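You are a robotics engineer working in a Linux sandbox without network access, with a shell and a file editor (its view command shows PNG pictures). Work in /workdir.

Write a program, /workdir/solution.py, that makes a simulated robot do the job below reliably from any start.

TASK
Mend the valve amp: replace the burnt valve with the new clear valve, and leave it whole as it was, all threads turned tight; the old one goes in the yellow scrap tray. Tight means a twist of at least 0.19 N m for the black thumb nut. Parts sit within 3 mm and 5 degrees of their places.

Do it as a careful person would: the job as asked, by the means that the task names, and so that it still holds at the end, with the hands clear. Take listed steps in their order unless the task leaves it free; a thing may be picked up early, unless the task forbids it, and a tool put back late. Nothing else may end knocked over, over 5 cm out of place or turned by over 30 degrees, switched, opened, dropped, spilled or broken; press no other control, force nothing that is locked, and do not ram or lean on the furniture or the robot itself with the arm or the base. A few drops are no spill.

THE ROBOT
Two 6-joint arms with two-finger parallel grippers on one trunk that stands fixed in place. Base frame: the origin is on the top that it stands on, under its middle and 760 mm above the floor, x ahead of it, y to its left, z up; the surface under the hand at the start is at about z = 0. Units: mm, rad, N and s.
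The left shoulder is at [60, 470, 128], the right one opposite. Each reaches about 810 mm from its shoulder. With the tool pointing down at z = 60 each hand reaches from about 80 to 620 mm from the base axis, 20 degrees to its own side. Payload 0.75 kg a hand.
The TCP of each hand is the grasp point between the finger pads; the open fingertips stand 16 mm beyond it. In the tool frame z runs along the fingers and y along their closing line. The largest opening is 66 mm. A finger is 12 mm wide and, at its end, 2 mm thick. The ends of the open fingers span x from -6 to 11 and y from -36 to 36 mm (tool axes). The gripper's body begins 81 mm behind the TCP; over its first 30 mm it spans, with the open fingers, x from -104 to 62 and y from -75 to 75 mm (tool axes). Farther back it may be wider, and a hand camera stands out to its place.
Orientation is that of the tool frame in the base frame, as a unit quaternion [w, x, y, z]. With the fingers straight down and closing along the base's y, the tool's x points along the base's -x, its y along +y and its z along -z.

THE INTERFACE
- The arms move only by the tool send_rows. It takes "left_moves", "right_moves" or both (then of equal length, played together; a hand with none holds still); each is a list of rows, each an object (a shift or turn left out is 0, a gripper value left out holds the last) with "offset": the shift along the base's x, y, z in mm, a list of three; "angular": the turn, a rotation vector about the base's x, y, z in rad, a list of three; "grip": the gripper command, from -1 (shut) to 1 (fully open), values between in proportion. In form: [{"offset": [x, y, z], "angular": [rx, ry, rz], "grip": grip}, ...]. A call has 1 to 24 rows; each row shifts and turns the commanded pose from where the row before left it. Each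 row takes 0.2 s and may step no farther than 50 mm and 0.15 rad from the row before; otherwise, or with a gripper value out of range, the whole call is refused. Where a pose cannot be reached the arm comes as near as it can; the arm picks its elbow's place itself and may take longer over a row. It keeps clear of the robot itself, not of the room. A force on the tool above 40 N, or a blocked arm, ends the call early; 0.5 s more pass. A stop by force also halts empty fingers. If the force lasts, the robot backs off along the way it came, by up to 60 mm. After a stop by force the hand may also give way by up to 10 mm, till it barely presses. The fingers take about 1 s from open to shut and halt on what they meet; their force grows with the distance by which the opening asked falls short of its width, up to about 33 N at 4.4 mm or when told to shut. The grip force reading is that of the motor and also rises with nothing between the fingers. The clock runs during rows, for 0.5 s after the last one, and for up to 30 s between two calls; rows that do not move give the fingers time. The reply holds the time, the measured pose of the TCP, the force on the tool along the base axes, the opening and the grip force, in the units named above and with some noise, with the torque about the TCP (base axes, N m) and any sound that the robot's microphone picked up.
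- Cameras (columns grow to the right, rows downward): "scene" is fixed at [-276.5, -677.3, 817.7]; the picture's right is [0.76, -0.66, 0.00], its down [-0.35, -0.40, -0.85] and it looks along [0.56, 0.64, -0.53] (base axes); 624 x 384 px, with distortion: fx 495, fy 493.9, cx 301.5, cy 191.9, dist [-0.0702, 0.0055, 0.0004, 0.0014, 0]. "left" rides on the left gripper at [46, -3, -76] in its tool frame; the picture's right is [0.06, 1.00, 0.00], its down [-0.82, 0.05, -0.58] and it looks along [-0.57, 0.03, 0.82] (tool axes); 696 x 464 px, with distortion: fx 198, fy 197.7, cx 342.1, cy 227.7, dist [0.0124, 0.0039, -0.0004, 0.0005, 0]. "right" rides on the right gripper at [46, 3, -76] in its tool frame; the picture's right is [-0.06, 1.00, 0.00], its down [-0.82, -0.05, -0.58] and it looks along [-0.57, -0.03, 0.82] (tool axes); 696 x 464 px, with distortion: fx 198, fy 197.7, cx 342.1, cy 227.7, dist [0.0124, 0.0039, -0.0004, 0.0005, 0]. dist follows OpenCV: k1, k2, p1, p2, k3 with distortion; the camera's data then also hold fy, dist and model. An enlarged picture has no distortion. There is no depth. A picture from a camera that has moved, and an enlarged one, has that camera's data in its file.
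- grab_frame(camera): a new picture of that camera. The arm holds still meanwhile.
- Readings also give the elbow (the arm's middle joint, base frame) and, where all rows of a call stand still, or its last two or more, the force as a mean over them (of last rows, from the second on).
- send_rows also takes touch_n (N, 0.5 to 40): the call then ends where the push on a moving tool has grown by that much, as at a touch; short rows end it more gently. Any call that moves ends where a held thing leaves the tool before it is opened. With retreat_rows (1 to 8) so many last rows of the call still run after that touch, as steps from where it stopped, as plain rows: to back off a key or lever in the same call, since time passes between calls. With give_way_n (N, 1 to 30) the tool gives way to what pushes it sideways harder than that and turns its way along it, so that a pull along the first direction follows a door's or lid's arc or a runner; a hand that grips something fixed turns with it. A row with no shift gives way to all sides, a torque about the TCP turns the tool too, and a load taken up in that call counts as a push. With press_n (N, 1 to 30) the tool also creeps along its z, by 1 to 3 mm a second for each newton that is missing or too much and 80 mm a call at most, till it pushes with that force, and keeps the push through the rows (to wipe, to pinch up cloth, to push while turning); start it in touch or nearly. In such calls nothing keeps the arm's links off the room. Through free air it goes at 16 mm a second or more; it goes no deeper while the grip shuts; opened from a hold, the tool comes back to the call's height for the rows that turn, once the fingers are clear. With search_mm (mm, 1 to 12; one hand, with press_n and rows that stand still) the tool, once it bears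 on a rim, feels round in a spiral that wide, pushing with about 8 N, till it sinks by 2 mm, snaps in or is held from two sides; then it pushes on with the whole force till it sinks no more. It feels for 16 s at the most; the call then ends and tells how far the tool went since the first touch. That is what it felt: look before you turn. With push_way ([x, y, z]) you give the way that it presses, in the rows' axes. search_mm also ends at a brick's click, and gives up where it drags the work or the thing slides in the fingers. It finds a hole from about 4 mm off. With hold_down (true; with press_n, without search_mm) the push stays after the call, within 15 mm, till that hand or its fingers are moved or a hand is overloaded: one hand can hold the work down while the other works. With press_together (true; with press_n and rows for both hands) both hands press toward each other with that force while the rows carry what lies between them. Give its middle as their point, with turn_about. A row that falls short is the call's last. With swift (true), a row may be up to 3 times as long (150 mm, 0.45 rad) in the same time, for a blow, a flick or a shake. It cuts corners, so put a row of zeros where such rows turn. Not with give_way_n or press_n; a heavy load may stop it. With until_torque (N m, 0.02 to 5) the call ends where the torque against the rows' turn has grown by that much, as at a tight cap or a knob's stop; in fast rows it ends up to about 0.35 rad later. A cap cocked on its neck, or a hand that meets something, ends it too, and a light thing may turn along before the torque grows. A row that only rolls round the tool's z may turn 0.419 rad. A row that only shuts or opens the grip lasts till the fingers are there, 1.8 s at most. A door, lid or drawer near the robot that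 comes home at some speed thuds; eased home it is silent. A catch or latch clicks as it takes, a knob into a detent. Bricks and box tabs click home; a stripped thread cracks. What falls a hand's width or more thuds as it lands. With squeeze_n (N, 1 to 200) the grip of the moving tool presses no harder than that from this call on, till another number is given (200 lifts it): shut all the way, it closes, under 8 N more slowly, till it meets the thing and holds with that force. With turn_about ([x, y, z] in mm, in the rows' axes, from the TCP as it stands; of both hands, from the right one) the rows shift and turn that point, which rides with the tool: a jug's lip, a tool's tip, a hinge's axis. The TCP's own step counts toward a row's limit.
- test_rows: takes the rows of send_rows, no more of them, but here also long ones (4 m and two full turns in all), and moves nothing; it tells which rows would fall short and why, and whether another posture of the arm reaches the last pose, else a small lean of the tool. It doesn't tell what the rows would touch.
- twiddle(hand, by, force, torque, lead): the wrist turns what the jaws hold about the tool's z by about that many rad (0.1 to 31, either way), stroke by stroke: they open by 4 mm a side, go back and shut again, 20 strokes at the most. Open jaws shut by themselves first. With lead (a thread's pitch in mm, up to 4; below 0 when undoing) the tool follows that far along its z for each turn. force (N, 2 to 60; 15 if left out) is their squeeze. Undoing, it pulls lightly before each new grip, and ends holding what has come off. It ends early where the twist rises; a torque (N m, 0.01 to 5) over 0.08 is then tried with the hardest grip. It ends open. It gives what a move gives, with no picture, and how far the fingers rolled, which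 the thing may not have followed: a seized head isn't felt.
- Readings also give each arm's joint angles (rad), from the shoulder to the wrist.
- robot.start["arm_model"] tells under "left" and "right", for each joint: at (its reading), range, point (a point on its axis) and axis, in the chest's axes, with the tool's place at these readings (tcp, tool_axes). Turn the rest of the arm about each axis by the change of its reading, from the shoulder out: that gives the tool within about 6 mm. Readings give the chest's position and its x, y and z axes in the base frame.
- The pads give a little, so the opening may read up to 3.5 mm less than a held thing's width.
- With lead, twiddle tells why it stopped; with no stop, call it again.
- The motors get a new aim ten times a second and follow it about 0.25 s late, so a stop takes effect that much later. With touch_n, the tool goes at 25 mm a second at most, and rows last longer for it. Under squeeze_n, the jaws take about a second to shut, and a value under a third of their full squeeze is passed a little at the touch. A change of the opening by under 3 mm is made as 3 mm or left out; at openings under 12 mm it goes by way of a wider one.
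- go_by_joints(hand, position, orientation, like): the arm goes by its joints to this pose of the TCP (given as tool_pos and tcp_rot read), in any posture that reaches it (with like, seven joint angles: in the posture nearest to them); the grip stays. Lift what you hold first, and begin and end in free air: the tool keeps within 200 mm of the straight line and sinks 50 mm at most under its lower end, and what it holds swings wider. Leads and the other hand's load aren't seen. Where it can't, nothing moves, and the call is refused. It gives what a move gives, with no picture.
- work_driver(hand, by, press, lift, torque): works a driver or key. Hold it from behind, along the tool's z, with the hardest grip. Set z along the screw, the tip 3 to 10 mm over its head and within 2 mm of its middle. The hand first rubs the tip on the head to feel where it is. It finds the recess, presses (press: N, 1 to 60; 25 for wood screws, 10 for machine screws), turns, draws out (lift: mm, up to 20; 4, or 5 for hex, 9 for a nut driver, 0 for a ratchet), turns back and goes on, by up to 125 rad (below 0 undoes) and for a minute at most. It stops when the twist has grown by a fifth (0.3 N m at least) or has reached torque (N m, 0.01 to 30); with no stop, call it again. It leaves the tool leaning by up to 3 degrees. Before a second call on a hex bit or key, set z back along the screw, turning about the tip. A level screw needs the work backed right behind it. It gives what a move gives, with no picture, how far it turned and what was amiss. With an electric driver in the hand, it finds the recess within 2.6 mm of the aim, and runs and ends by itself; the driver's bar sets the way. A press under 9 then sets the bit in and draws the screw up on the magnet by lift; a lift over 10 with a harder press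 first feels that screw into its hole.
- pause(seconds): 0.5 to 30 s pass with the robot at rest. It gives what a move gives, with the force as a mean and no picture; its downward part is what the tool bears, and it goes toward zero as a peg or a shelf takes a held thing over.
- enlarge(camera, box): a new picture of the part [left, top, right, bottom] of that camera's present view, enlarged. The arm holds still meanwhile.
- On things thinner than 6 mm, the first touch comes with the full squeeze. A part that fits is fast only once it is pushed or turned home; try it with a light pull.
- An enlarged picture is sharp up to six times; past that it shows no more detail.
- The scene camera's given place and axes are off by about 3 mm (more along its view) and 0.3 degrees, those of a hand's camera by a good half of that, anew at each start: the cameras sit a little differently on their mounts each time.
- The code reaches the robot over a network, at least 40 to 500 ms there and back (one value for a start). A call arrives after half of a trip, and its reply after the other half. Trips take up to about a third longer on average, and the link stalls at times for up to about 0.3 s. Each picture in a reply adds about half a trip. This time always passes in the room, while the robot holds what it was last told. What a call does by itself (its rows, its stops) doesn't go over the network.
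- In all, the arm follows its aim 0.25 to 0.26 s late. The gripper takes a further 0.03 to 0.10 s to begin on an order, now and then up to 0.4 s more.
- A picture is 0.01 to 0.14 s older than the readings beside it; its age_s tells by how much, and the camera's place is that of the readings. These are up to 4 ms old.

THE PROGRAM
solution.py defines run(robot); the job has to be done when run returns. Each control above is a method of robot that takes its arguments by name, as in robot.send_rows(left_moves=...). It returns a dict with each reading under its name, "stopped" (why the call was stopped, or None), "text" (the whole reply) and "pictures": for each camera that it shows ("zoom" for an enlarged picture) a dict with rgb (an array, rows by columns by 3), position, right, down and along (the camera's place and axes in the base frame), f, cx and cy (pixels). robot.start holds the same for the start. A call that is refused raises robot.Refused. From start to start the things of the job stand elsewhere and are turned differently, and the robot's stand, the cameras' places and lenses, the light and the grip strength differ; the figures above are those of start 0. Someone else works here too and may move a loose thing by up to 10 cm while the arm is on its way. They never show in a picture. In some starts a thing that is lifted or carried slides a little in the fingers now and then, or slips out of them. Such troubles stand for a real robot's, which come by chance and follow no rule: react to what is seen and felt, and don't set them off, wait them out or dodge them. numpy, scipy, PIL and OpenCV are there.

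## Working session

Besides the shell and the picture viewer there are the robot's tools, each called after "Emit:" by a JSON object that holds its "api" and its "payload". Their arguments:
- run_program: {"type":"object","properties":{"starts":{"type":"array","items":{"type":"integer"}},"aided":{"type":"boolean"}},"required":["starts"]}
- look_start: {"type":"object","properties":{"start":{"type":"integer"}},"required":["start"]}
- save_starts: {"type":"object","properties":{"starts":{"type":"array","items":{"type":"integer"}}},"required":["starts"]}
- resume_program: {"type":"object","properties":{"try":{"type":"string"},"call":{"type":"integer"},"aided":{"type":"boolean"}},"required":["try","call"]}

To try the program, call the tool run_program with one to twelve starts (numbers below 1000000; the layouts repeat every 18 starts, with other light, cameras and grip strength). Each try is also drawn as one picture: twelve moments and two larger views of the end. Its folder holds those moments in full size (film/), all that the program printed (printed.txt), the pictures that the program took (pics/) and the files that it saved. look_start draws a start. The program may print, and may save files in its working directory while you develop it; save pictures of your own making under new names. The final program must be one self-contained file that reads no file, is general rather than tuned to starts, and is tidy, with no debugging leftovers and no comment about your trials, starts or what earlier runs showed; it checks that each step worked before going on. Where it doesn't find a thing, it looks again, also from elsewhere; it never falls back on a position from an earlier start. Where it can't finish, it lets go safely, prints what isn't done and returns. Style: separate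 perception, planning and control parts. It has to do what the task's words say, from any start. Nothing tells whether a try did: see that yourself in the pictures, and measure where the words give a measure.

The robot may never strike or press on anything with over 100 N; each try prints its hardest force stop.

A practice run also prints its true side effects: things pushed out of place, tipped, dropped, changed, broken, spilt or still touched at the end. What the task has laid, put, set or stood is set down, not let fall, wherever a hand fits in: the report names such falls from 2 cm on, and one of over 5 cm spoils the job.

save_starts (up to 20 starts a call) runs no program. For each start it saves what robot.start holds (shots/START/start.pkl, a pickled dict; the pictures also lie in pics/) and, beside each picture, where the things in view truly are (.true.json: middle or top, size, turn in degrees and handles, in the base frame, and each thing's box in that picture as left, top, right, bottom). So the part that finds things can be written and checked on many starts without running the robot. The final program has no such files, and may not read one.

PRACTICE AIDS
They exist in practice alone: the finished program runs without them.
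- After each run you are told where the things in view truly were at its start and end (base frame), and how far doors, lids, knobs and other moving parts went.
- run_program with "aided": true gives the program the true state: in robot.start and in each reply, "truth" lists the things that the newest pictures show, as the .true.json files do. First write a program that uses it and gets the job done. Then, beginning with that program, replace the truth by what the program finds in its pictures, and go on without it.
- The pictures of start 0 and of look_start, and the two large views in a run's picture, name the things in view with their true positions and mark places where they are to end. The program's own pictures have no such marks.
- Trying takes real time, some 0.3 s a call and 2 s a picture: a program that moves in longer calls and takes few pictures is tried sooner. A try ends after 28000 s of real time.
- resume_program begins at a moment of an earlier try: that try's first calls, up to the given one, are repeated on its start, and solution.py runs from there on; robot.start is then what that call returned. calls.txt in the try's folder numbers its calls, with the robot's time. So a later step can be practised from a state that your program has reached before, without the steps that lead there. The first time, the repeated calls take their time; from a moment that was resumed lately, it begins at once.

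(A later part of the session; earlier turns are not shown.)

```bash
cd /workdir && cat src/p6_job.py
```

```text
class Worker:
    """The skills of the arm that does the job: looking, searching, carrying, picking, placing and inserting."""

    NUDGES = [(0, 0), (0, 0), (0.4, 1.1), (-1.1, 0.4), (-0.4, -1.1), (1.1, -0.4),
              (-1.7, 1.7), (-1.7, -1.7), (1.7, -1.7), (1.7, 1.7)]

    def __init__(self, robot, side):
        self.arm = Arm(robot, side)
        self.bench = self.arm.bench
        self.planner = Planner(self.bench)

    def check_hold(self):
        body = self.bench.held
        if body and self.arm.opening < HOLDS[body.kind].width - 8:
            self.bench.lose(body)
            raise Trouble(f"the {body.name} has left the fingers")

    def look(self, closely_at=None):
        """Updates the bench from a new picture, and from an enlarged one of the given part if that is small."""
        self.check_hold()
        fit = self.bench.update(self.arm.picture())
        count, share = fit.agreement(self.bench.amp)
        if count > 50 and share < 0.3:
            raise Trouble("the amp is not where it should be")
        if closely_at not in (None, self.bench.guard):
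            middle = apply(self.bench.pose(closely_at), closely_at.solids[0].points.mean(0))
            fit = self.bench.update(self.arm.close_up(middle))
        return fit

    def expect(self, body, fit, share=0.55):
        """Gives a part up for lost unless the fit shows it, or else a second and close look."""
        if not fit.shows(body, share) and not self.look(body).shows(body, share):
            self.bench.lose(body)
            raise Trouble(f"the {body.name} is not where it should be")

    def spot(self, body):
        """Looks for a lost part in the present view, closely at each likely place."""
        bench, picture = self.bench, self.look().picture
        if body is bench.tray:
            return bench.find_tray(picture)
        zoom = SIGNS[body.kind].zoom
        return bench.recall(body, self.arm.close_up(bench.middle(body), zoom)) or any(
            bench.recognise(body, patch, self.arm.close_up((bench.pose(bench.board) @ patch)[:3, 3], zoom))
            for patch in bench.patches(body, picture))

    def search(self, body):
        """Looks for a part, if it is lost, from one view after another. True once its place is known."""
        if body.located or self.spot(body):
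            return True
        for view in self.planner.search_views(body):
            self.travel(view)
            if self.spot(body):
                return True
        return False

    def locate(self, body):
        if not self.search(body):
            raise Trouble(f"the {body.name} is nowhere to be seen")

    def go(self, *corners):
        self.arm.follow(self.planner.way(self.arm.pose, *corners))
        self.check_hold()

    def travel(self, goal):
        """Goes up, across and down to the goal."""
        arm, planner = self.arm, self.planner
        end = planner.over(goal)
        wrist = planner.joints(planner.within_reach(end))[5]
        if abs(wrist - arm.joints[5]) > 1:
            self.go(planner.over(arm.pose))
            arm.roll_to(wrist, step=0.2 if self.bench.held is self.bench.guard else 0.41)
        self.go(planner.over(arm.pose), end, goal)

    def retreat(self):
        """Lets go of all but a carried part, and rises into free air from whatever state a trouble has left."""
        arm = self.arm
        with suppress(Trouble):
            self.check_hold()
        if arm.shut and not self.bench.held:
            arm.grip(arm.opening + 16)
        arm.rise(max(self.planner.transit_height() - arm.pose[2, 3], 0))
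        arm.sync()
        self.check_hold()

    def reach(self, body, *goals):
        """Brings the fingers to a part that is to go to these poses."""
        self.locate(body)
        arm, hold, grip = self.arm, self.planner.hold(body), self.planner.grip(body, *goals)
        if grip is None:
            self.bench.lose(body)
            raise Trouble(f"the hand can't get at the {body.name}")
        self.travel(raised(self.bench.pose(body) @ grip, hold.hover))
        arm.grip(hold.opening)
        self.bench.loosen(body, spread(0.3, 0))
        self.expect(body, self.look(body))
        arm.glide(raised(self.bench.pose(body) @ grip, hold.hover - 17), 8)
        arm.glide(self.bench.pose(body) @ grip, 6)
        self.expect(body, self.look(), 0.35)
        arm.settle(self.bench.pose(body) @ grip, 0.7)

    def clasp(self, body, squeeze):
        self.arm.grip(0, squeeze_n=squeeze)
        if abs(self.arm.opening - HOLDS[body.kind].width) > 4.5:
            self.bench.lose(body)
            raise Trouble(f"the fingers did not shut on the {body.name}")

    def pick(self, body, *goals):
        self.reach(body, *goals)
        self.clasp(body, HOLDS[body.kind].squeeze)
        self.bench.take(body)

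    def lift(self, height):
        """Draws the held part straight up out of its place, and sees that it came along."""
        arm, body, start = self.arm, self.bench.held, self.arm.pose
        arm.glide(raised(start, height), 3, free=False)
        arm.glide(raised(arm.pose, 20), 10)
        if not self.look().shows(body, 0.4):
            arm.glide(start, 5, free=False)
            self.bench.lose(body)
            raise Trouble(f"the {body.name} did not come along")

    def topple(self, nut):
        """Tips over a nut that stands on its rim."""
        self.reach(nut)
        way = self.bench.middle(nut) - apply(self.arm.pose, FINGER_REACH * UP)
        self.arm.glide(shift(*1.3 * way[:2]) @ self.arm.pose, 3, free=False)
        self.bench.lose(nut)
        self.go(self.planner.over(self.arm.pose))
        self.arm.grip(66)

    def obtain(self, body, height, *goals):
        """Picks a part up from wherever it is, unless the hand has it already."""
        self.locate(body)
        if body is not self.bench.held:
            if body.kind == "nut" and self.bench.lies(body):
                self.topple(body)
            self.pick(body, *goals)
            self.lift(height)

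    def straighten(self, body, most):
        """Sets the held part down in a roomy place and takes it anew, if it is more aslant in the hand than this."""
        if tilt_of(self.bench.pose(body, self.bench.hand)) > most:
            self.park()
            self.obtain(body, 10)

    def release(self, support, seat, doubt):
        """Lets go of the held part, which now has this pose on a support, and looks at it from above."""
        arm, body = self.arm, self.bench.held
        hold = HOLDS[body.kind]
        arm.relax()
        arm.grip(hold.opening)
        self.bench.put(body, support, seat, doubt)
        arm.glide(raised(arm.pose, hold.hover), 8)
        self.expect(body, self.look(body))

    def set_down(self, seat):
        """Sets the held part down at this seat on the board."""
        arm, bench, body = self.arm, self.bench, self.bench.held
        self.travel(self.planner.carrying(body, bench.board, raised(seat, 35)))
        self.look()
        arm.glide(self.planner.carrying(body, bench.board, raised(seat, 6)), 8)
        arm.glide(self.planner.carrying(body, bench.board, raised(seat, -2)), 2, free=False)
        self.check_hold()
        rest = bench.pose(body, bench.board)
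        if rest[2, 3] > seat[2, 3] + 5:
            raise Trouble(f"the {body.name} did not get down")
        self.release(bench.board, frame(seat[:3, :3], (*rest[:2, 3], seat[2, 3])),
                     spread(3, 3, 4) if bench.lies(body) else spread(1.5, 0.1, 0.1, 1.5 * (body is bench.guard)))

    def park(self):
        self.set_down(self.planner.parking(self.bench.held))

    def put_aside(self, body, height):
        self.obtain(body, height)
        self.park()

    def hover_to_lay(self, place):
        self.travel(raised(self.planner.laying(self.bench.held, place)[0], 50))
        return self.look().picture

    def lay(self, place):
        """Lays the valve that the hand holds upright over a place down flat on it, and backs away."""
        arm, valve = self.arm, self.bench.held
        poses = self.planner.laying(valve, place)
        arm.glide(raised(poses[0], 8), 10)
        arm.grip(0, squeeze_n=8)
        self.check_hold()
        arm.follow([raised(poses[0], 4), raised(poses[0], 1)] + [raised(pose, -2) for pose in poses], free=False)
        arm.grip(VALVE_HOLD.opening)
        self.bench.put(valve, None, frame(None, place), spread(0, 0))
        self.bench.lose(valve)
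        self.go(arm.pose @ shift(z=-50), raised(poses[0], 70))

    def insert(self, seat, depth, proof=lambda: True):
        """Slides the held part down to a seat on the amp, which it enters this far above it.

        It tries again a little to the side as long as the part isn't seen there, or fails the proof.
        """
        arm, bench, body = self.arm, self.bench, self.bench.held

        def aim(height, nudge=(0, 0)):
            return self.planner.carrying(body, bench.amp, shift(*nudge, height) @ seat)

        self.travel(aim(depth + 25))
        self.look(body)
        for nudge in self.NUDGES:
            arm.glide(aim(depth + 6, nudge), 6)
            self.look(body)
            tip = apply(bench.pose(body, bench.hand), (0, 0, -HOLDS[body.kind].depth))
            arm.settle(aim(depth, nudge), 0.35, tip, above=4)
            arm.sink(bench.offset(body, seat)[1] - depth + 5)
            if depth > 5 and bench.offset(body, seat)[1] < depth - 2:
                arm.glide(aim(-2), 1.5, free=False)
            self.look()
            beside, height, turn = bench.offset(body, seat)
            if beside < 3 and height < depth / 2 and turn < 3 * DEG and proof():
                return
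            arm.glide(raised(arm.pose, depth + 12 - height), 3, free=False)
        raise Trouble(f"the {body.name} does not go into its place")

    def let_go(self):
        """Sets down what the hand holds, on a free place if it can, else right below; then takes the hand away."""
        arm, bench = self.arm, self.bench
        with suppress(Trouble):
            self.retreat()
            if bench.held and bench.held.kind == "valve" and not bench.lies(bench.held):
                place = apply(bench.pose(bench.board), self.planner.parking(bench.held)[:3, 3] * (1, 1, 0))
                self.hover_to_lay(place)
                self.lay(place)
            elif bench.held:
                self.park()
        with suppress(Trouble):
            if bench.held:
                arm.rise(-arm.pose[2, 3], touch_n=5)
                bench.lose(bench.held)
            self.retreat()


# ======================================================================================
# The job
# ======================================================================================

class Job(Worker):
    """The steps of the repair. Each one checks its own result, and can be taken up again after a trouble."""

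    ATTEMPTS = 5
    TIGHT = 0.19
    LEAD = THREAD_PITCH / (2 * np.pi)

    def __init__(self, robot):
        pictures = [Picture(robot.start["pictures"][camera]) for camera in ("scene", "left", "right")]
        self.mats = by_score([mat for picture in pictures for mat in find_mats(picture, picture.pose)])
        super().__init__(robot, "right" if self.mats and self.mats[0][1, 3] < 0 else "left")
        self.burnt, self.socket, self.loose = None, None, set()

    def steps(self):
        return [("find the amp and the tray", self.prepare),
                ("take off the first thumb nut", lambda: self.remove_nut(0)),
                ("take off the second thumb nut", lambda: self.remove_nut(1)),
                ("take off the guard", lambda: self.put_aside(self.bench.guard, 20)),
                ("tell which valve is burnt", self.inspect),
                ("pull and scrap the burnt valve", lambda: self.remove(self.burnt, self.socket, self.pull_valve)),
                ("plug in the new valve", self.fit_valve),
                ("gather what has fallen", self.gather),
                ("put the guard back", self.fit_guard),
                ("screw the first thumb nut tight", lambda: self.fit_nut(0)),
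                ("screw the second thumb nut tight", lambda: self.fit_nut(1)),
                ("take the hand away", self.withdraw)]

    def attempt(self, step):
        """Does a step; after a trouble it backs off, takes a new look at the board and tries again."""
        for count in range(self.ATTEMPTS):
            try:
                if count:
                    self.retreat()
                    self.survey()
                step()
                return True
            except Trouble as trouble:
                print(f"Trouble: {trouble}.")
        return False

    def survey(self):
        """Makes sure where the board and the amp are, from as many views as it takes."""
        arm, bench, planner = self.arm, self.bench, self.planner
        if not bench.held:
            arm.grip(66)
        mats = [bench.pose(bench.board)] if bench.amp.located else self.mats[:2]
        views = [view for mat in mats for view in planner.overviews(mat)] + list(planner.sweep())
        for view in views:
            self.travel(view)
            picture = arm.picture()
            if bench.discover(picture):
                return
            for closer in [view for mat in bench.mats(picture)[:1] for view in planner.overviews(mat)][:1]:
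                self.travel(closer)
                if bench.discover(arm.picture()):
                    return
        raise Trouble("the amp is not to be seen")

    def prepare(self):
        if not self.bench.amp.located:
            self.arm.sync()
            self.survey()
        self.locate(self.bench.tray)

    def remove(self, body, seat, undo):
        """Takes a part off its seat on the amp and stows it. One that falls out of sight or reach is left for later."""
        if body in self.loose and not self.search(body):
            return
        self.locate(body)
        if self.bench.sits(body, seat):
            undo()
        self.loose.add(body)
        if body is self.bench.held or self.planner.grip(body) is not None:
            self.stow(body)

    def stow(self, body):
        if body is self.burnt:
            self.scrap()
        else:
            self.put_aside(body, 10)
        self.loose.remove(body)

    def gather(self):
        for body in list(self.loose):
            self.stow(body)

    def nut_seat(self, index, height=0.0):
        return shift(*STUDS[index], GUARD_HEIGHT + height)

    def nut_height(self, index):
        return np.clip(self.bench.offset(self.bench.nuts[index], self.nut_seat(index))[1], 0, THREAD_LENGTH)

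    def regrip(self, nut, wrist, squeeze):
        """Opens, rolls the wrist to this angle, and shuts on the nut again, in line with its stud."""
        arm, bench = self.arm, self.bench
        arm.grip(NUT_HOLD.opening + 10)
        arm.roll_to(wrist)
        self.expect(nut, self.look(), 0.45)
        arm.settle(bench.pose(nut) @ pointing_down((0, 0, NUT_HOLD.height), yaw_of(bench.pose(bench.hand, nut))), 0.9)
        arm.relax()
        self.clasp(nut, squeeze)

    def turn_nut(self, index, angle, step=0.41, **options):
        """Turns the gripped nut, positive to tighten, and follows it along the thread. Gives the angle turned."""
        arm, before = self.arm, self.arm.joints[5]
        whole = arm.roll(angle, step, **options)
        turned = before - arm.joints[5]
        height = np.clip(self.nut_height(index) - turned * self.LEAD, 0, THREAD_LENGTH)
        self.bench.put(self.bench.nuts[index], self.bench.amp, self.nut_seat(index, height), spread(0.1, 0.3))
        if not whole:
            raise Trouble("a thumb nut does not turn freely")
        return turned

    def comes_off(self, nut):
        """Pulls lightly at the gripped nut, and takes it along if it follows."""
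        arm, bench, start = self.arm, self.bench, self.arm.pose
        bench.take(nut)
        arm.glide(raised(start, 6), 2, free=False)
        if arm.pose[2, 3] > start[2, 3] + 3:
            self.loose.add(nut)
            self.lift(10)
            return True
        bench.put(nut, *bench.taken_from, spread(0.1, 0.3))
        arm.bear(start, 0)
        return False

    def unscrew(self, index):
        """Turns a nut off its stud, till it comes along with the hand."""
        arm, nut = self.arm, self.bench.nuts[index]
        self.reach(nut)
        left = (THREAD_LENGTH - self.nut_height(index)) / self.LEAD
        if left < 2 * np.pi:
            self.clasp(nut, NUT_HOLD.squeeze)
            if self.comes_off(nut):
                return
        for stroke in range(14):
            self.regrip(nut, -arm.WRIST_RANGE, NUT_HOLD.squeeze if stroke else 200)
            if not stroke:
                left += self.turn_nut(index, -0.5, 0.05)
            left += self.turn_nut(index, arm.joints[5] - arm.WRIST_RANGE)
            if left < 0 and self.comes_off(nut):
                return
        raise Trouble("a thumb nut does not come off")

    def remove_nut(self, index):
        self.remove(self.bench.nuts[index], self.nut_seat(index), lambda: self.unscrew(index))

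    def inspect(self):
        """Tells the burnt valve by its dull top."""
        arm, bench = self.arm, self.bench
        amp = bench.pose(bench.amp)
        tops = [apply(amp, (GUARD_AT[0] + x, 0, SOCKET_HEIGHT + VALVE_HEIGHT)) for x in (0, -30, 20)]
        for view in self.planner.views(tops, tops[0][2] + 70, amp, 18 * DEG):
            self.travel(view)
            self.look()
            gloss = [bench.gloss(arm.close_up(apply(bench.pose(valve), 45 * UP), 4), valve) for valve in bench.valves]
            if min(gloss) < 0.6 * max(gloss):
                index = int(np.argmin(gloss))
                self.burnt, self.socket = bench.valves[index], shift(*SOCKETS[index], SOCKET_HEIGHT)
                self.burnt.name = "burnt valve"
                return
        raise Trouble("neither valve looks burnt")

    def pull_valve(self):
        arm, bench, valve = self.arm, self.bench, self.burnt
        self.pick(valve)
        line, free = arm.pose, CONTACT_LENGTH - bench.offset(valve, self.socket)[1]
        for force in range(8, 65, 4):
            pulled = arm.bear(line, -force)
            self.check_hold()
            if arm.pose[2, 3] > line[2, 3] + max(free, 0) + 2:
                bench.loosen(valve, spread(3, 3, 5))
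                arm.glide(raised(line, max(arm.pose[2, 3] - line[2, 3], PIN_LENGTH) + 4), 3, free=False)
                return self.lift(5)
            if not pulled:
                break
        arm.relax()
        bench.lose(valve)
        raise Trouble("the burnt valve does not come out")

    def scrap(self):
        bench, planner, valve, tray = self.bench, self.planner, self.burnt, self.bench.tray
        self.locate(valve)
        if bench.in_tray(valve):
            return
        self.obtain(valve, 15)
        for view in planner.views([bench.pose(tray)[:3, 3]], 200):
            self.travel(view)
        bench.lose(tray)
        self.locate(tray)
        if bench.lies(valve):
            flat = bench.pose(tray, bench.board) @ shift(z=TRAY_FLOOR + VALVE_RADIUS) @ lying(2 * VALVE_MIDDLE)
            self.set_down(planner.seat(valve, bench.board, flat))
            return
        if bench.tray_floor(self.hover_to_lay(apply(bench.pose(tray), TRAY_FLOOR * UP)))[0] < 0.7:
            bench.lose(tray)
            raise Trouble("the tray is not where it should be")
        self.lay(apply(bench.pose(tray), TRAY_FLOOR * UP))
        if bench.tray_floor(self.look().picture)[1] < 0.05:
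            raise Trouble("the burnt valve does not show in the tray")

    def stand_up(self, valve):
        """Stands a fallen valve in its block again, so that it can be taken from above."""
        bench = self.bench
        self.obtain(valve, 10)
        self.straighten(valve, 60 * DEG)
        seat = self.planner.seat(valve, bench.amp, bench.pose(bench.board, bench.amp) @ shift(*BLOCK_AT, BLOCK_HEIGHT))
        self.insert(seat, PIN_LENGTH)
        self.release(bench.board, bench.pose(valve, bench.board), spread(1.0, 1.0, 2.0))

    def press_home(self):
        """Pushes the held valve into the socket, harder and harder till it snaps. True if it went in."""
        arm, bench, valve = self.arm, self.bench, self.bench.held
        seat = self.socket @ upright((0, 0, 0), yaw_of(bench.pose(valve, bench.amp)))
        line, start = self.planner.carrying(valve, bench.amp, seat), arm.pose[2, 3]
        for force in range(12, 65, 4):
            if not arm.bear(line, force) or arm.push > 33:
                break
            if arm.heard("snap"):
                arm.bear(line, force - 4)
                break
        arm.bear(line, 0)
        return arm.pose[2, 3] < start - CONTACT_LENGTH / 2

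    def fit_valve(self):
        bench, valve = self.bench, self.bench.spare
        self.locate(valve)
        if tilt_of(bench.pose(valve, bench.hand if valve is bench.held else None)) > 30 * DEG:
            self.stand_up(valve)
        if bench.sits(valve, self.socket, CONTACT_LENGTH + 1):
            self.pick(valve)
            self.press_home()
        else:
            self.obtain(valve, 15, bench.pose(bench.amp) @ self.socket)
            self.insert(raised(self.socket, CONTACT_LENGTH), PIN_LENGTH - CONTACT_LENGTH, self.press_home)
        self.look()
        self.release(bench.amp, bench.pose(valve, bench.amp), spread(0.5, 1.0, 1.0))
        beside, height, turn = bench.offset(valve, self.socket)
        if beside > 2 or height > 2 or turn > 4 * DEG:
            raise Trouble("the new valve is not home")

    def fit_guard(self):
        bench, guard = self.bench, self.bench.guard
        seat = shift(*GUARD_AT, GUARD_HEIGHT)
        self.obtain(guard, 15 if guard.parent is bench.amp else 5)
        seat = self.planner.seat(guard, bench.amp, seat)
        self.insert(seat, STUD_HEIGHT - GUARD_HEIGHT + GUARD_PLATE)
        self.release(bench.amp, bench.pose(guard, bench.amp), spread(1.0, 1.0, 0.5, 0.5))
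        beside, height, turn = bench.offset(guard, seat)
        if beside > 2.5 or height > 2 or turn > 2 * DEG:
            raise Trouble("the guard does not lie on its posts")
        bench.put(guard, bench.amp, seat, spread(0.7, 0.05, 0.05, 0.4))

    def fit_nut(self, index):
        arm, bench, nut = self.arm, self.bench, self.bench.nuts[index]
        self.locate(nut)
        if bench.sits(nut, self.nut_seat(index)):
            self.reach(nut)
            left = self.nut_height(index) / self.LEAD - 4.0
        else:
            seat = self.nut_seat(index, THREAD_LENGTH)
            self.obtain(nut, 5)
            self.straighten(nut, 8 * DEG)
            self.insert(self.planner.seat(nut, bench.amp, seat), STUD_HEIGHT - seat[2, 3])
            arm.relax()
            bench.put(nut, bench.amp, seat, spread(0.3, 0.3))
            left = THREAD_LENGTH / self.LEAD - 1.0
        while left > 0.2:
            self.regrip(nut, arm.WRIST_RANGE, NUT_HOLD.squeeze)
            left -= self.turn_nut(index, min(left, arm.joints[5] + arm.WRIST_RANGE), until_torque=0.3)
        twist = self.tighten(index)
        arm.grip(NUT_HOLD.opening)
        arm.glide(raised(arm.pose, NUT_HOLD.hover), 8)
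        bench.loosen(nut, spread(0, 1))
        self.expect(nut, self.look(nut))
        if self.nut_height(index) > 1.5:
            raise Trouble("a thumb nut is stuck above the guard")
        print(f"Thumb nut {index + 1} is tight at {twist:.2f} N m.")

    def tighten(self, index):
        """Turns a nut on in small steps till it is well over tight. Gives its twist, beyond the wrist's friction."""
        arm, twists = self.arm, []
        for _ in range(4):
            self.regrip(self.bench.nuts[index], 2.0, 200)
            while arm.joints[5] > -2.0:
                friction = min(np.median(twists[:6]), 0.2) if twists else 0.2
                recent = np.array(twists[-4:] or [0.0]) - friction
                if recent[-1] > 1.75 * self.TIGHT or recent.min() > 1.25 * self.TIGHT:
                    return recent[-1]
                self.turn_nut(index, 0.07 if recent[-1] > 0.08 else 0.15)
                twists.append(arm.twist)
        raise Trouble("a thumb nut does not get tight")

    def withdraw(self):
        self.go(raised(self.arm.pose, max(330 - self.arm.pose[2, 3], 0)))


def run(robot):
    job = Job(robot)
    steps = job.steps()
    for number, (_, step) in enumerate(steps):
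        if not job.attempt(step):
            job.let_go()
            print("Not done: " + "; ".join(name for name, _ in steps[number:]) + ".")
            return
    print("The amp is mended.")
```

```bash
cd /workdir && cat src/p4_planning.py src/p5_control.py
```

```text
# ======================================================================================
# Planning
# ======================================================================================

FINGER_REACH = 15.7


class Hold:
    """How a kind of part is held: the TCP's height on it, its width there, the opening before, the squeeze.

    The part reaches from depth under its own origin to top over it.
    """

    def __init__(self, height, width, opening, squeeze, depth, top, yaws):
        self.height, self.width, self.opening, self.squeeze = height, width, opening, squeeze
        self.depth, self.yaws = depth, np.radians(yaws)
        self.hover = top + FINGER_REACH - height + 25


NUT_HOLD = Hold(19.0, 2 * NUT_RADIUS - 1, 40, 22, 0.0, NUT_HEIGHT, range(0, 360, 15))
GUARD_HOLD = Hold(5.0, 2 * GUARD_HALF[0], 66, 28, GUARD_DEPTH, 0.0, (-90, 90))
VALVE_HOLD = Hold(52.0, 2 * GLASS_RADIUS - 1, 46, 200, PIN_LENGTH, VALVE_HEIGHT, range(0, 360, 15))
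POKE = Hold(19.0, 0, 0, 22, 0.0, NUT_HEIGHT, range(90, 271, 15))
HOLDS = {"nut": NUT_HOLD, "guard": GUARD_HOLD, "valve": VALVE_HOLD}


def hand_distance(points, opening):
    """How far each point (tool frame) lies from the fingers, their crossbar, the camera and the bracket opposite."""
    x, y, z = points[:, 0], abs(points[:, 1]), points[:, 2]
    back = FINGER_REACH - z
    finger = np.max([-back, opening / 2 - y, 0.9 * (y - opening / 2 - np.minimum(3 + 0.45 * back, 25)),
                     0.95 * (abs(x) - np.minimum(7 + 0.33 * back, 29))], axis=0)
    crossbar = np.max([z + 78, abs(x) - 36, y - 76], axis=0)
    camera = np.max([z + 60, abs(x - 50) - 20, y - 14], axis=0)
    bracket = np.max([z + 85, abs(x + 70) - 39, y - 28], axis=0)
    return np.min([finger, crossbar, camera, bracket], axis=0)


def room_for(poses, points, hold):
    """The least distance between these points and the hand at these poses, when it is open for a hold."""
    return min(hand_distance(apply(inverse(pose), points), hold.opening).min() for pose in poses)


def fingertips_at(height, yaw, lean):
    """A tool pose with the fingertips just past the z axis, and their lower corners at this height."""
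    tips = 3.5 * np.sin(lean) * heading_way(yaw) + (height + 6 * abs(np.sin(lean))) * UP
    return pointing_down(tips, yaw, lean) @ shift(z=-FINGER_REACH)


class Planner:
    """Chooses grasps, parking places and ways that the arm can reach and that keep the hand clear."""

    ROOM = 12.0
    LEANS = [np.radians(leans) for leans in ([0], [-18, 18], [-27, 27], [-36, 36])]

    def __init__(self, bench):
        self.bench, self.chain = bench, bench.chain

    def bearing(self, point):
        """The heading from the shoulder to a point."""
        x, y = point[:2] - self.chain.shoulder[:2]
        return np.arctan2(y, x)

    def wrist_turn(self, pose):
        return abs(wrap(yaw_of(pose) - self.bearing(pose[:3, 3])))

    def joints(self, pose):
        """The joint readings for a pose that the arm reaches with some height to spare, or None."""
        joints = self.bench.joints_for(pose, self.chain.zero)
        if joints is None:
            return None
        joints[5] = wrap(joints[5])
        spare = self.bench.joints_for(raised(pose, 12), joints)
        return joints if self.chain.allows(joints) and self.chain.allows(spare) else None

    def workable(self, pose):
        """Whether the arm gets well over a pose, with its wrist bent enough to make fine moves."""
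        joints = self.joints(raised(pose, 30))
        return joints is not None and joints[4] > 0.55

    def within_reach(self, pose):
        """The pose, leaning outward as little as it takes for the arm to reach it."""
        axis = np.cross(heading_way(self.bearing(pose[:3, 3])), UP)
        for lean in np.radians(range(0, 51, 3)):
            leaning = moved(pose, np.r_[0, 0, 0, axis * lean])
            if self.joints(leaning) is not None:
                return leaning
        raise Trouble("a place is out of the arm's reach")

    def obstacles(self, *ignored):
        layout = self.bench.layout(self.bench.state)
        return np.vstack([apply(layout[body][0], solid.skin) for body in self.bench.parts
                          if body not in ignored and body.parent is not self.bench.hand
                          for solid in body.solids if solid.planes is not None])

    def fence(self):
        """Points to keep off: the arm's own foot, and beyond the board's far side, where other things may stand."""
        board, foot = self.bench.pose(self.bench.board), self.chain.shoulder[:2]
        far = np.sign(board[:2, 0] @ (board[:2, 3] - foot)) * (MAT_HALF[0] + 50)
        return np.vstack([lathe([(130, 20), (130, 50), (100, 50), (70, 80), (70, 110), (70, 130)], foot),
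                          apply(board, [(far, y, z) for y in range(-300, 301, 15) for z in (60, 110, 160)])])

    def hold(self, body):
        return POKE if self.bench.on_rim(body) else HOLDS[body.kind]

    def pokes(self, nut):
        """Sets of poses for the shut fingers before a nut on its rim, first those that push it toward free room."""
        others = cKDTree(apply(inverse(self.bench.pose(nut)), self.obstacles(nut)))
        sides = [inverse(lying(NUT_HEIGHT, yaw)) for yaw in (0, np.pi)]
        sets = [[side @ shift(-20) @ fingertips_at(2, yaw, lean) for yaw in POKE.yaws for lean in leans]
                for side in by_score((others.query(apply(side, (25, 0, 0)))[0], side) for side in sides)
                for leans in self.LEANS]
        return [[pose for pose in poses if room_for([pose], NUT[0].skin, POKE) > 1] for poses in sets]

    def grips(self, body):
        """Sets of hand poses on a part, the preferred one first. A fallen new valve is best taken aslant."""
        hold = self.hold(body)
        if hold is POKE:
            return self.pokes(body)
        if body.kind == "nut":
            return [[fingertips_at(hold.height - FINGER_REACH, yaw, lean) for yaw in hold.yaws for lean in leans]
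                    for leans in self.LEANS]
        if self.bench.lies(body):
            manners = [([50], [0])] * (body is self.bench.spare) + [([70, 110], [0]), ([50, 70, 110], [-20, 0, 20])]
            return [[upright((0, 0, height), roll * DEG) @ pointing_down((9 if roll else 6, 0, 0), 0, -slant * DEG)
                     for slant in slants for roll in rolls for height in (40, 52)] for slants, rolls in manners]
        return [[pointing_down((0, 0, hold.height), yaw) for yaw in hold.yaws]]

    def best(self, choices, obstacles, body):
        """Of (choice, hand poses) pairs, the choice that is reachable and roomy, with little wrist turn.

        Also gives the room that is left round the hand as it comes down to these poses, open for this part.
        """
        points, rated = np.vstack([obstacles, self.fence()]), []
        for choice, poses in choices:
            descent = [raised(pose, height) for pose in poses for height in np.arange(0, max(111 - pose[2, 3], 1), 20)]
            room = min(self.ROOM, room_for(descent, points, self.hold(body)))
            rated.append((room - max(map(self.wrist_turn, poses)), (choice, poses, room)))
        for choice, poses, room in by_score(rated):
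            if all(map(self.workable, poses)):
                return choice, room
        return None, -np.inf

    def grip(self, body, *goals):
        """The hand's pose on a part for taking it, from above, from where it lies to these poses; or None."""
        places, obstacles, options = [self.bench.pose(body), *goals], self.obstacles(body), []
        for grips in self.grips(body):
            options.append(self.best([(grip, [place @ grip for place in places]) for grip in grips], obstacles, body))
            if options[-1][1] > 2.5:
                break
        grip, room = max(options, key=lambda option: option[1])
        return grip if room > 0 else None

    def carrying(self, body, support, seat):
        """The hand's pose that puts the held part at this pose on a support."""
        return self.bench.pose(support) @ seat @ self.bench.pose(self.bench.hand, body)

    def turned(self, body, support, seat, obstacles, *later):
        """A seat for the held part, turned about the vertical as suits the present grip and any later ones best.

        Also gives the room that it leaves the hand.
        """
        middle, base = apply(seat, self.bench.middle(body, body)), self.bench.pose(support)
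        grips, yaws = [self.bench.pose(self.bench.hand, body), *later], HOLDS[body.kind].yaws
        seats = [upright(middle, yaw) @ shift(*-middle) @ seat for yaw in yaws - yaws[0]]
        return self.best([(each, [base @ each @ grip for grip in grips]) for each in seats], obstacles, body)

    def seat(self, body, support, seat):
        seat, room = self.turned(body, support, seat, self.obstacles(body))
        if room < 0:
            raise Trouble(f"the hand can't get the {body.name} to its place")
        return seat

    def parking(self, body):
        """A free seat on the mat for the held part: the guard's next to the amp, others far from it."""
        bench, hold = self.bench, HOLDS[body.kind]
        board, amp = bench.pose(bench.board), bench.pose(bench.amp, bench.board)[:3, 3]
        shoulder, obstacles = apply(inverse(board), self.chain.shoulder), self.obstacles(body)
        others, skin = cKDTree(obstacles[:, :2]), np.vstack([solid.skin for solid in body.solids])
        rows = np.arange(25 - MAT_HALF[1], MAT_HALF[1] - 24.9, 5)
        if body is bench.guard:
            seats = [upright((0, y, hold.depth), np.pi / 2) for y in sorted(rows, key=lambda y: abs(y - amp[1]))]
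            seats.append(upright((0, np.sign(shoulder[1]) * (MAT_HALF[1] + 45), hold.depth - MAT_HEIGHT), np.pi / 2))
        else:
            rest = shift(z=VALVE_RADIUS) @ lying(2 * VALVE_MIDDLE) if bench.lies(body) else shift(z=hold.depth)
            seats = [shift(x, y) @ rest for x in np.arange(-60, 61, 5) for y in rows[::-3]]
            seats.sort(key=lambda seat: 0.1 * norm(seat[:3, 3] - shoulder) - abs(seat[1, 3] - amp[1]))
        later = self.grips(body)[0][:1] if bench.lies(body) else []
        for least in (self.ROOM, self.ROOM / 2, 2):
            for seat in seats:
                free = others.query(apply(board @ seat, skin)[:, :2])[0].min()
                if norm(seat[:2, 3] - shoulder[:2]) > 180 and free > least + 3:
                    seat, room = self.turned(body, bench.board, seat, obstacles, *later)
                    if room >= least and self.wrist_turn(self.carrying(body, bench.board, seat)) < 1.3:
                        return seat
        raise Trouble(f"there is no free place for the {body.name}")

    def laying(self, valve, place):
        """The hand's poses that stand a held valve's foot beyond a place and then let the valve swing down on it."""
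        length = norm(apply(self.bench.pose(valve, self.bench.hand), (0, 0, -PIN_LENGTH)))
        points, rated = self.obstacles(valve, self.bench.tray), []
        for lean in np.radians([20, 30, 40, 50]):
            for turn in np.radians(range(-60, 61, 15)):
                yaw = self.bearing(place) + turn
                foot = place + 36 * heading_way(yaw)
                poses = [pointing_down(foot + length * (np.cos(t) * UP - np.sin(t) * heading_way(yaw))
                                       + 2 * np.sin(t) * UP, yaw, lean) for t in np.linspace(lean, 72 * DEG, 12)]
                rated.append((min(room_for(poses, points, VALVE_HOLD), self.ROOM) / 2 - abs(turn) - 3 * lean, poses))
        for poses in by_score(rated):
            if all(self.joints(pose) is not None for pose in (raised(poses[0], 50), poses[-1])):
                return poses
        raise Trouble("the place for the valve is out of the arm's reach")

    def transit_height(self):
        hold = HOLDS[self.bench.held.kind] if self.bench.held else None
        return MAT_HEIGHT + STUD_HEIGHT + 25 + (hold.height + hold.depth if hold else FINGER_REACH)

    def over(self, pose):
        return raised(pose, max(self.transit_height() - pose[2, 3], 0))

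    def way(self, *corners):
        """Poses along straight lines through the corners, closer where they sink; they may lean to stay in reach."""
        poses = []
        for start, end in zip(corners, corners[1:]):
            step = gap(start, end)
            count = int(np.ceil(max(norm(step[:3]) / 32, -step[2] / 20, norm(step[3:]) / 0.12, 0.01)))
            poses += [self.within_reach(moved(start, step * k / count)) for k in range(1, count + 1)]
        return poses

    def view(self, point, height, along=None, ahead=0.0):
        """A pose at this height from which the camera sees the point clear of the fingers, or None.

        The picture's width runs along the y axis of the pose along, if one is given. The line of sight
        runs the given angle ahead of the tool's axis.
        """
        yaw = self.bearing(point)
        if along is not None:
            yaw += wrap(yaw_of(along) - yaw, np.pi)
        for lean in np.radians(range(0, 51, 5)):
            pose = pointing_down((0, 0, 0), yaw, lean)
            eye = apply(pose, self.bench.camera.seat[:3, 3])
            sight = np.tan(lean + ahead) * heading_way(yaw) - UP
            pose[:3, 3] = point - sight * (height + eye[2] - point[2]) - eye
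            if self.joints(pose) is not None:
                return pose
        return None

    def views(self, points, *manner):
        return (view for view in (self.view(point, *manner) for point in points) if view is not None)

    def overviews(self, mat):
        """Views of a whole mat from high above."""
        return self.views([apply(mat, (0, y, 0)) for y in (0, 70, -70)], 330, mat, 9 * DEG)

    def sweep(self):
        """Views of the room before the arm."""
        x, y, _ = self.chain.shoulder
        return self.views([np.array([x + 220, y * share, 0]) for share in (0.5, 0, 1)], 330, np.eye(4), 9 * DEG)

    def search_views(self, body):
        """Views that cover the board and its surroundings, beginning where a part was last seen."""
        board = self.bench.pose(self.bench.board)
        grid = [(x, y, 0) for x in (-150, -50, 50) for y in (-270, -135, 0, 135, 270)]
        first = np.clip(apply(inverse(board), body.last_seen), grid[0], grid[-1])
        grid.sort(key=lambda point: norm(point - first))
        return self.views(apply(board, [first, *grid]), 290, board, 6 * DEG)


# ======================================================================================
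# Control
# ======================================================================================

class Friction:
    """Learns how far each joint comes to rest off its order: its sag, plus its play in the way that it last went."""

    PLAY = np.array([4.5, 11.0, 9.0, 2.5, 2.5, 3.0]) * 1e-3
    SCATTER = np.array([2.0, 3.0, 3.0, 1.5, 1.5, 1.5]) * 1e-3
    CHANGE = np.array([0.005, 0.04, 0.03, 0.005, 0.02, 0.005])
    BOUNDS = (-0.035, 0.0), (0.025, 0.02)

    def __init__(self):
        self.state = np.column_stack([np.zeros(6), self.PLAY])
        self.cov = np.array([np.diag([0.015, 0.3 * play]) ** 2 for play in self.PLAY])

    def lag(self, way):
        return self.state[:, 0] + way * self.state[:, 1]

    def explains(self, lag, way):
        return lag is not None and abs(lag - self.lag(way)).max() < 0.06

    def learn(self, lag, way, distance):
        for joint, (state, cov) in enumerate(zip(self.state, self.cov)):
            cov += np.diag([7e-4 + self.CHANGE[joint] * distance, self.PLAY[joint] * (0.02 + 0.2 * distance)]) ** 2
            if way[joint]:
                row = np.array([1, way[joint]])
                gain = cov @ row / (row @ cov @ row + self.SCATTER[joint] ** 2)
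                state[:] = np.clip(state + gain * (lag[joint] - row @ state), *self.BOUNDS)
                cov -= np.outer(gain, row @ cov)


class Arm:
    """Moves one hand to true poses, by way of the bench's estimate of the reading errors.

    The big joints stick and slip, so the last millimetres are made sideways by the wrist alone,
    and up and down by the shoulder alone.
    """

    SHOULDER, WRIST = [1], [3, 4, 5]
    STIFFNESS = np.array([120, 250, 260, np.inf, np.inf, np.inf])
    WRIST_RANGE = 2.85
    CONTACT = 18.0
    CAMERA_SHIFT = shift(-2.8)

    def __init__(self, robot, side):
        self.robot, self.side, self.chain = robot, side, Chain(robot.start, side)
        self.command = self.read_pose(robot.start)
        mount = inverse(self.command) @ Picture(robot.start["pictures"][side]).pose
        self.bench = Bench(self.chain, self.CAMERA_SHIFT @ mount)
        self.friction, self.trim, self.shut = Friction(), np.zeros(6), False
        self.take(robot.start)

    def read_pose(self, reply):
        return quaternion_frame(reply[self.side + "_tcp_rot"], reply[self.side + "_tool_pos"])

    def take(self, reply):
        rough = np.array(reply[self.side + "_joint angles"])[self.chain.live]
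        joints = self.chain.solve(self.read_pose(reply), rough)
        self.reply, self.opening = reply, reply[self.side + "_opening"]
        self.bench.follow(rough if joints is None else joints, self.opening)

    @property
    def joints(self):
        return self.bench.joints

    @property
    def pose(self):
        return self.bench.pose(self.bench.hand)

    @property
    def twist(self):
        """The torque against a roll that tightens, friction included."""
        return -self.command[:3, 2] @ self.reply[self.side + "_torque"]

    @property
    def push(self):
        return self.reply[self.side + "_wrist_force"][2]

    def heard(self, sound):
        return sound in str(self.reply.get("heard", ""))

    def call(self, control, **arguments):
        try:
            return getattr(self.robot, control)(**arguments)
        except self.robot.Refused as refusal:
            raise Trouble(f"the robot refused a call ({refusal})") from refusal

    def sync(self):
        """Orders the present pose outright, so that the order is known exactly. Needs free air."""
        pose, posture = self.chain.forward(self.joints)[0], list(self.reply[self.side + "_joint angles"])
        self.take(self.call("go_by_joints", hand=self.side, position=pose[:3, 3].tolist(),
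                            orientation=quaternion_of(pose).tolist(), like=posture))
        self.command = pose

    def lag(self):
        orders = self.chain.solve(self.command, self.joints)
        return None if orders is None else orders - self.joints

    def rows_to(self, orders, least=1):
        rows, last = [], self.command
        for joints in orders:
            pose = self.chain.forward(joints)[0]
            step, last = gap(last, pose), pose
            count = int(np.ceil(max(norm(step[:3]) / 48, norm(step[3:]) / 0.145, least)))
            rows += [{"offset": (step[:3] / count).tolist(), "angular": (step[3:] / count).tolist()}] * count
        return rows

    def send(self, rows, **options):
        """Plays the rows; True if they ran to their end."""
        for first in range(0, len(rows), 24):
            batch = rows[first:first + 24]
            self.take(self.call("send_rows", **{self.side + "_moves": batch}, **options))
            if self.reply["stopped"]:
                self.command = self.read_pose(self.reply)
                return False
            for row in batch:
                self.command = moved(self.command, np.r_[row.get("offset", (0, 0, 0)), row.get("angular", (0, 0, 0))])
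        return True

    def drive(self, path, free=True):
        """Goes through these joint readings. A free move must meet nothing; its miss teaches the joints' friction."""
        before, anchor, way, orders = self.joints, self.joints, np.zeros(6), []
        for joints in path:
            if not self.chain.allows(joints):
                raise Trouble("a pose is out of the arm's reach")
            going = abs(joints - anchor) > 8e-4
            way, anchor = np.where(going, np.sign(joints - anchor), way), np.where(going, joints, anchor)
            orders.append(joints + self.friction.lag(way))
        self.trim = np.zeros(6)
        arrived = self.send(self.rows_to(orders, 2 / len(orders)))
        if free:
            if not arrived or self.push > self.CONTACT or not self.friction.explains(self.lag(), way):
                raise Trouble("the hand was held up on its way")
            self.friction.learn(self.lag(), way, norm((self.joints - before)[:3]))

    def joints_for(self, pose, near=None):
        joints = self.bench.joints_for(pose, self.joints if near is None else near)
        if joints is None:
            raise Trouble("a pose is out of the arm's reach")
        return joints

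    def follow(self, poses, free=True):
        path = [self.joints]
        for pose in poses:
            path.append(self.joints_for(pose, path[-1]))
        self.drive(path[1:], free)

    def glide(self, goal, step, free=True):
        """Goes straight to the goal, by this many mm a row."""
        start = self.pose
        way = gap(start, goal)
        count = int(np.ceil(max(norm(way[:3]) / step, norm(way[3:]) / 0.1, 1)))
        self.follow([moved(start, way * k / count) for k in range(1, count + 1)], free)

    def fine_steps(self, goal, tip):
        """The turns of shoulder and of wrist that bring a tool point to its place, and how far each moves it."""
        pose, twists = self.chain.forward(self.joints)
        twists[:3] += np.cross(twists[3:].T, apply(pose, tip)).T
        task, used = twists[[0, 1, 2, 5]] * np.c_[[1, 1, 1, 60]], self.SHOULDER + self.WRIST
        step = np.zeros(6)
        step[used] = np.linalg.solve(task[:, used], task @ (self.joints_for(goal) - self.joints))
        shoulder = step * np.isin(range(6), self.SHOULDER)
        return shoulder, norm(task @ shoulder), step - shoulder, norm(task @ (step - shoulder))

    def settle(self, goal, tolerance, tip=(0, 0, 0), above=0.0):
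        """Brings a tool point to its place at the goal, or so far above it that the shoulder alone takes it there."""
        shoulder, _, _, _ = self.fine_steps(goal, tip)
        lift = self.fine_steps(raised(goal, above), tip)[0] - shoulder
        for _ in range(3):
            shoulder, _, wrist, _ = self.fine_steps(goal, tip)
            rest = self.joints_for(goal) - self.joints - shoulder - wrist
            if norm(rest[[0, 2]]) < 0.009:
                break
            self.drive([self.joints + shoulder + wrist + rest + lift])
        for _ in range(5):
            shoulder, _, wrist, beside = self.fine_steps(goal, tip)
            high = abs(self.pose[2, 3] - goal[2, 3] - above) > 1 + above / 5
            if beside < tolerance and not high:
                break
            self.drive([self.joints + wrist + high * (shoulder + lift)])

    def sink(self, depth):
        """Lowers the hand slowly by the shoulder alone."""
        shoulder = self.fine_steps(raised(self.pose, -depth), (0, 0, 0))[0]
        shares = np.linspace(0, 1, 2 + int(depth / 1.5))[1:]
        self.drive([self.joints + shoulder * share for share in shares], free=False)

    def bear(self, line, force):
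        """Pushes down with this force (pulls up with a negative one) while keeping to the line of a pose."""
        joints = self.joints_for(raised(line, self.pose[2, 3] - line[2, 3]))
        self.trim = (self.trim + 0.8 * (joints - self.joints)) if force else np.zeros(6)
        give = self.chain.torques(joints, -force * UP) / self.STIFFNESS
        return self.send(self.rows_to([joints + self.friction.lag(0) + self.trim + give], 2))

    def relax(self):
        """Takes all push off the hand where it is."""
        return self.bear(self.pose, 0)

    def rise(self, height, **options):
        """Shifts straight up, or down, by plain rows, which need no exact knowledge of the order."""
        count = int(np.ceil(abs(height) / 10))
        return self.send([{"offset": [0.0, 0.0, float(height / count)]}] * count, **options) if count else True

    def roll(self, angle, step=0.41, **options):
        """Rolls about the tool's axis, positive to tighten."""
        count = int(np.ceil(abs(angle) / step))
        return self.send([{"angular": (self.command[:3, 2] * angle / count).tolist()}] * count, **options)

    def roll_to(self, wrist, **options):
        return abs(self.joints[5] - wrist) < 0.02 or self.roll(self.joints[5] - wrist, **options)

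    def grip(self, opening, **options):
        self.shut = opening == 0
        return self.send([{"grip": float(np.clip(opening / 33 - 1, -1, 1))}], **options)

    def picture(self):
        self.whole = Picture(self.call("grab_frame", camera=self.side)["pictures"][self.side])
        return self.whole

    def close_up(self, point, zoom=3.0):
        """An enlarged picture round a point of the view, of which a whole picture has just been taken."""
        half = self.whole.size / zoom / 2
        pixel = self.whole.project(apply(inverse(self.bench.pose(self.bench.camera)), point))
        centre = np.clip(pixel, half, self.whole.size - half)
        box = [int(v) for v in (*(centre - half), *(centre + half))]
        picture = Picture(self.call("enlarge", camera=self.side, box=box)["pictures"]["zoom"])
        picture.lens = frame(self.whole.pose[:3, :3].T @ picture.pose[:3, :3])
        return picture
```

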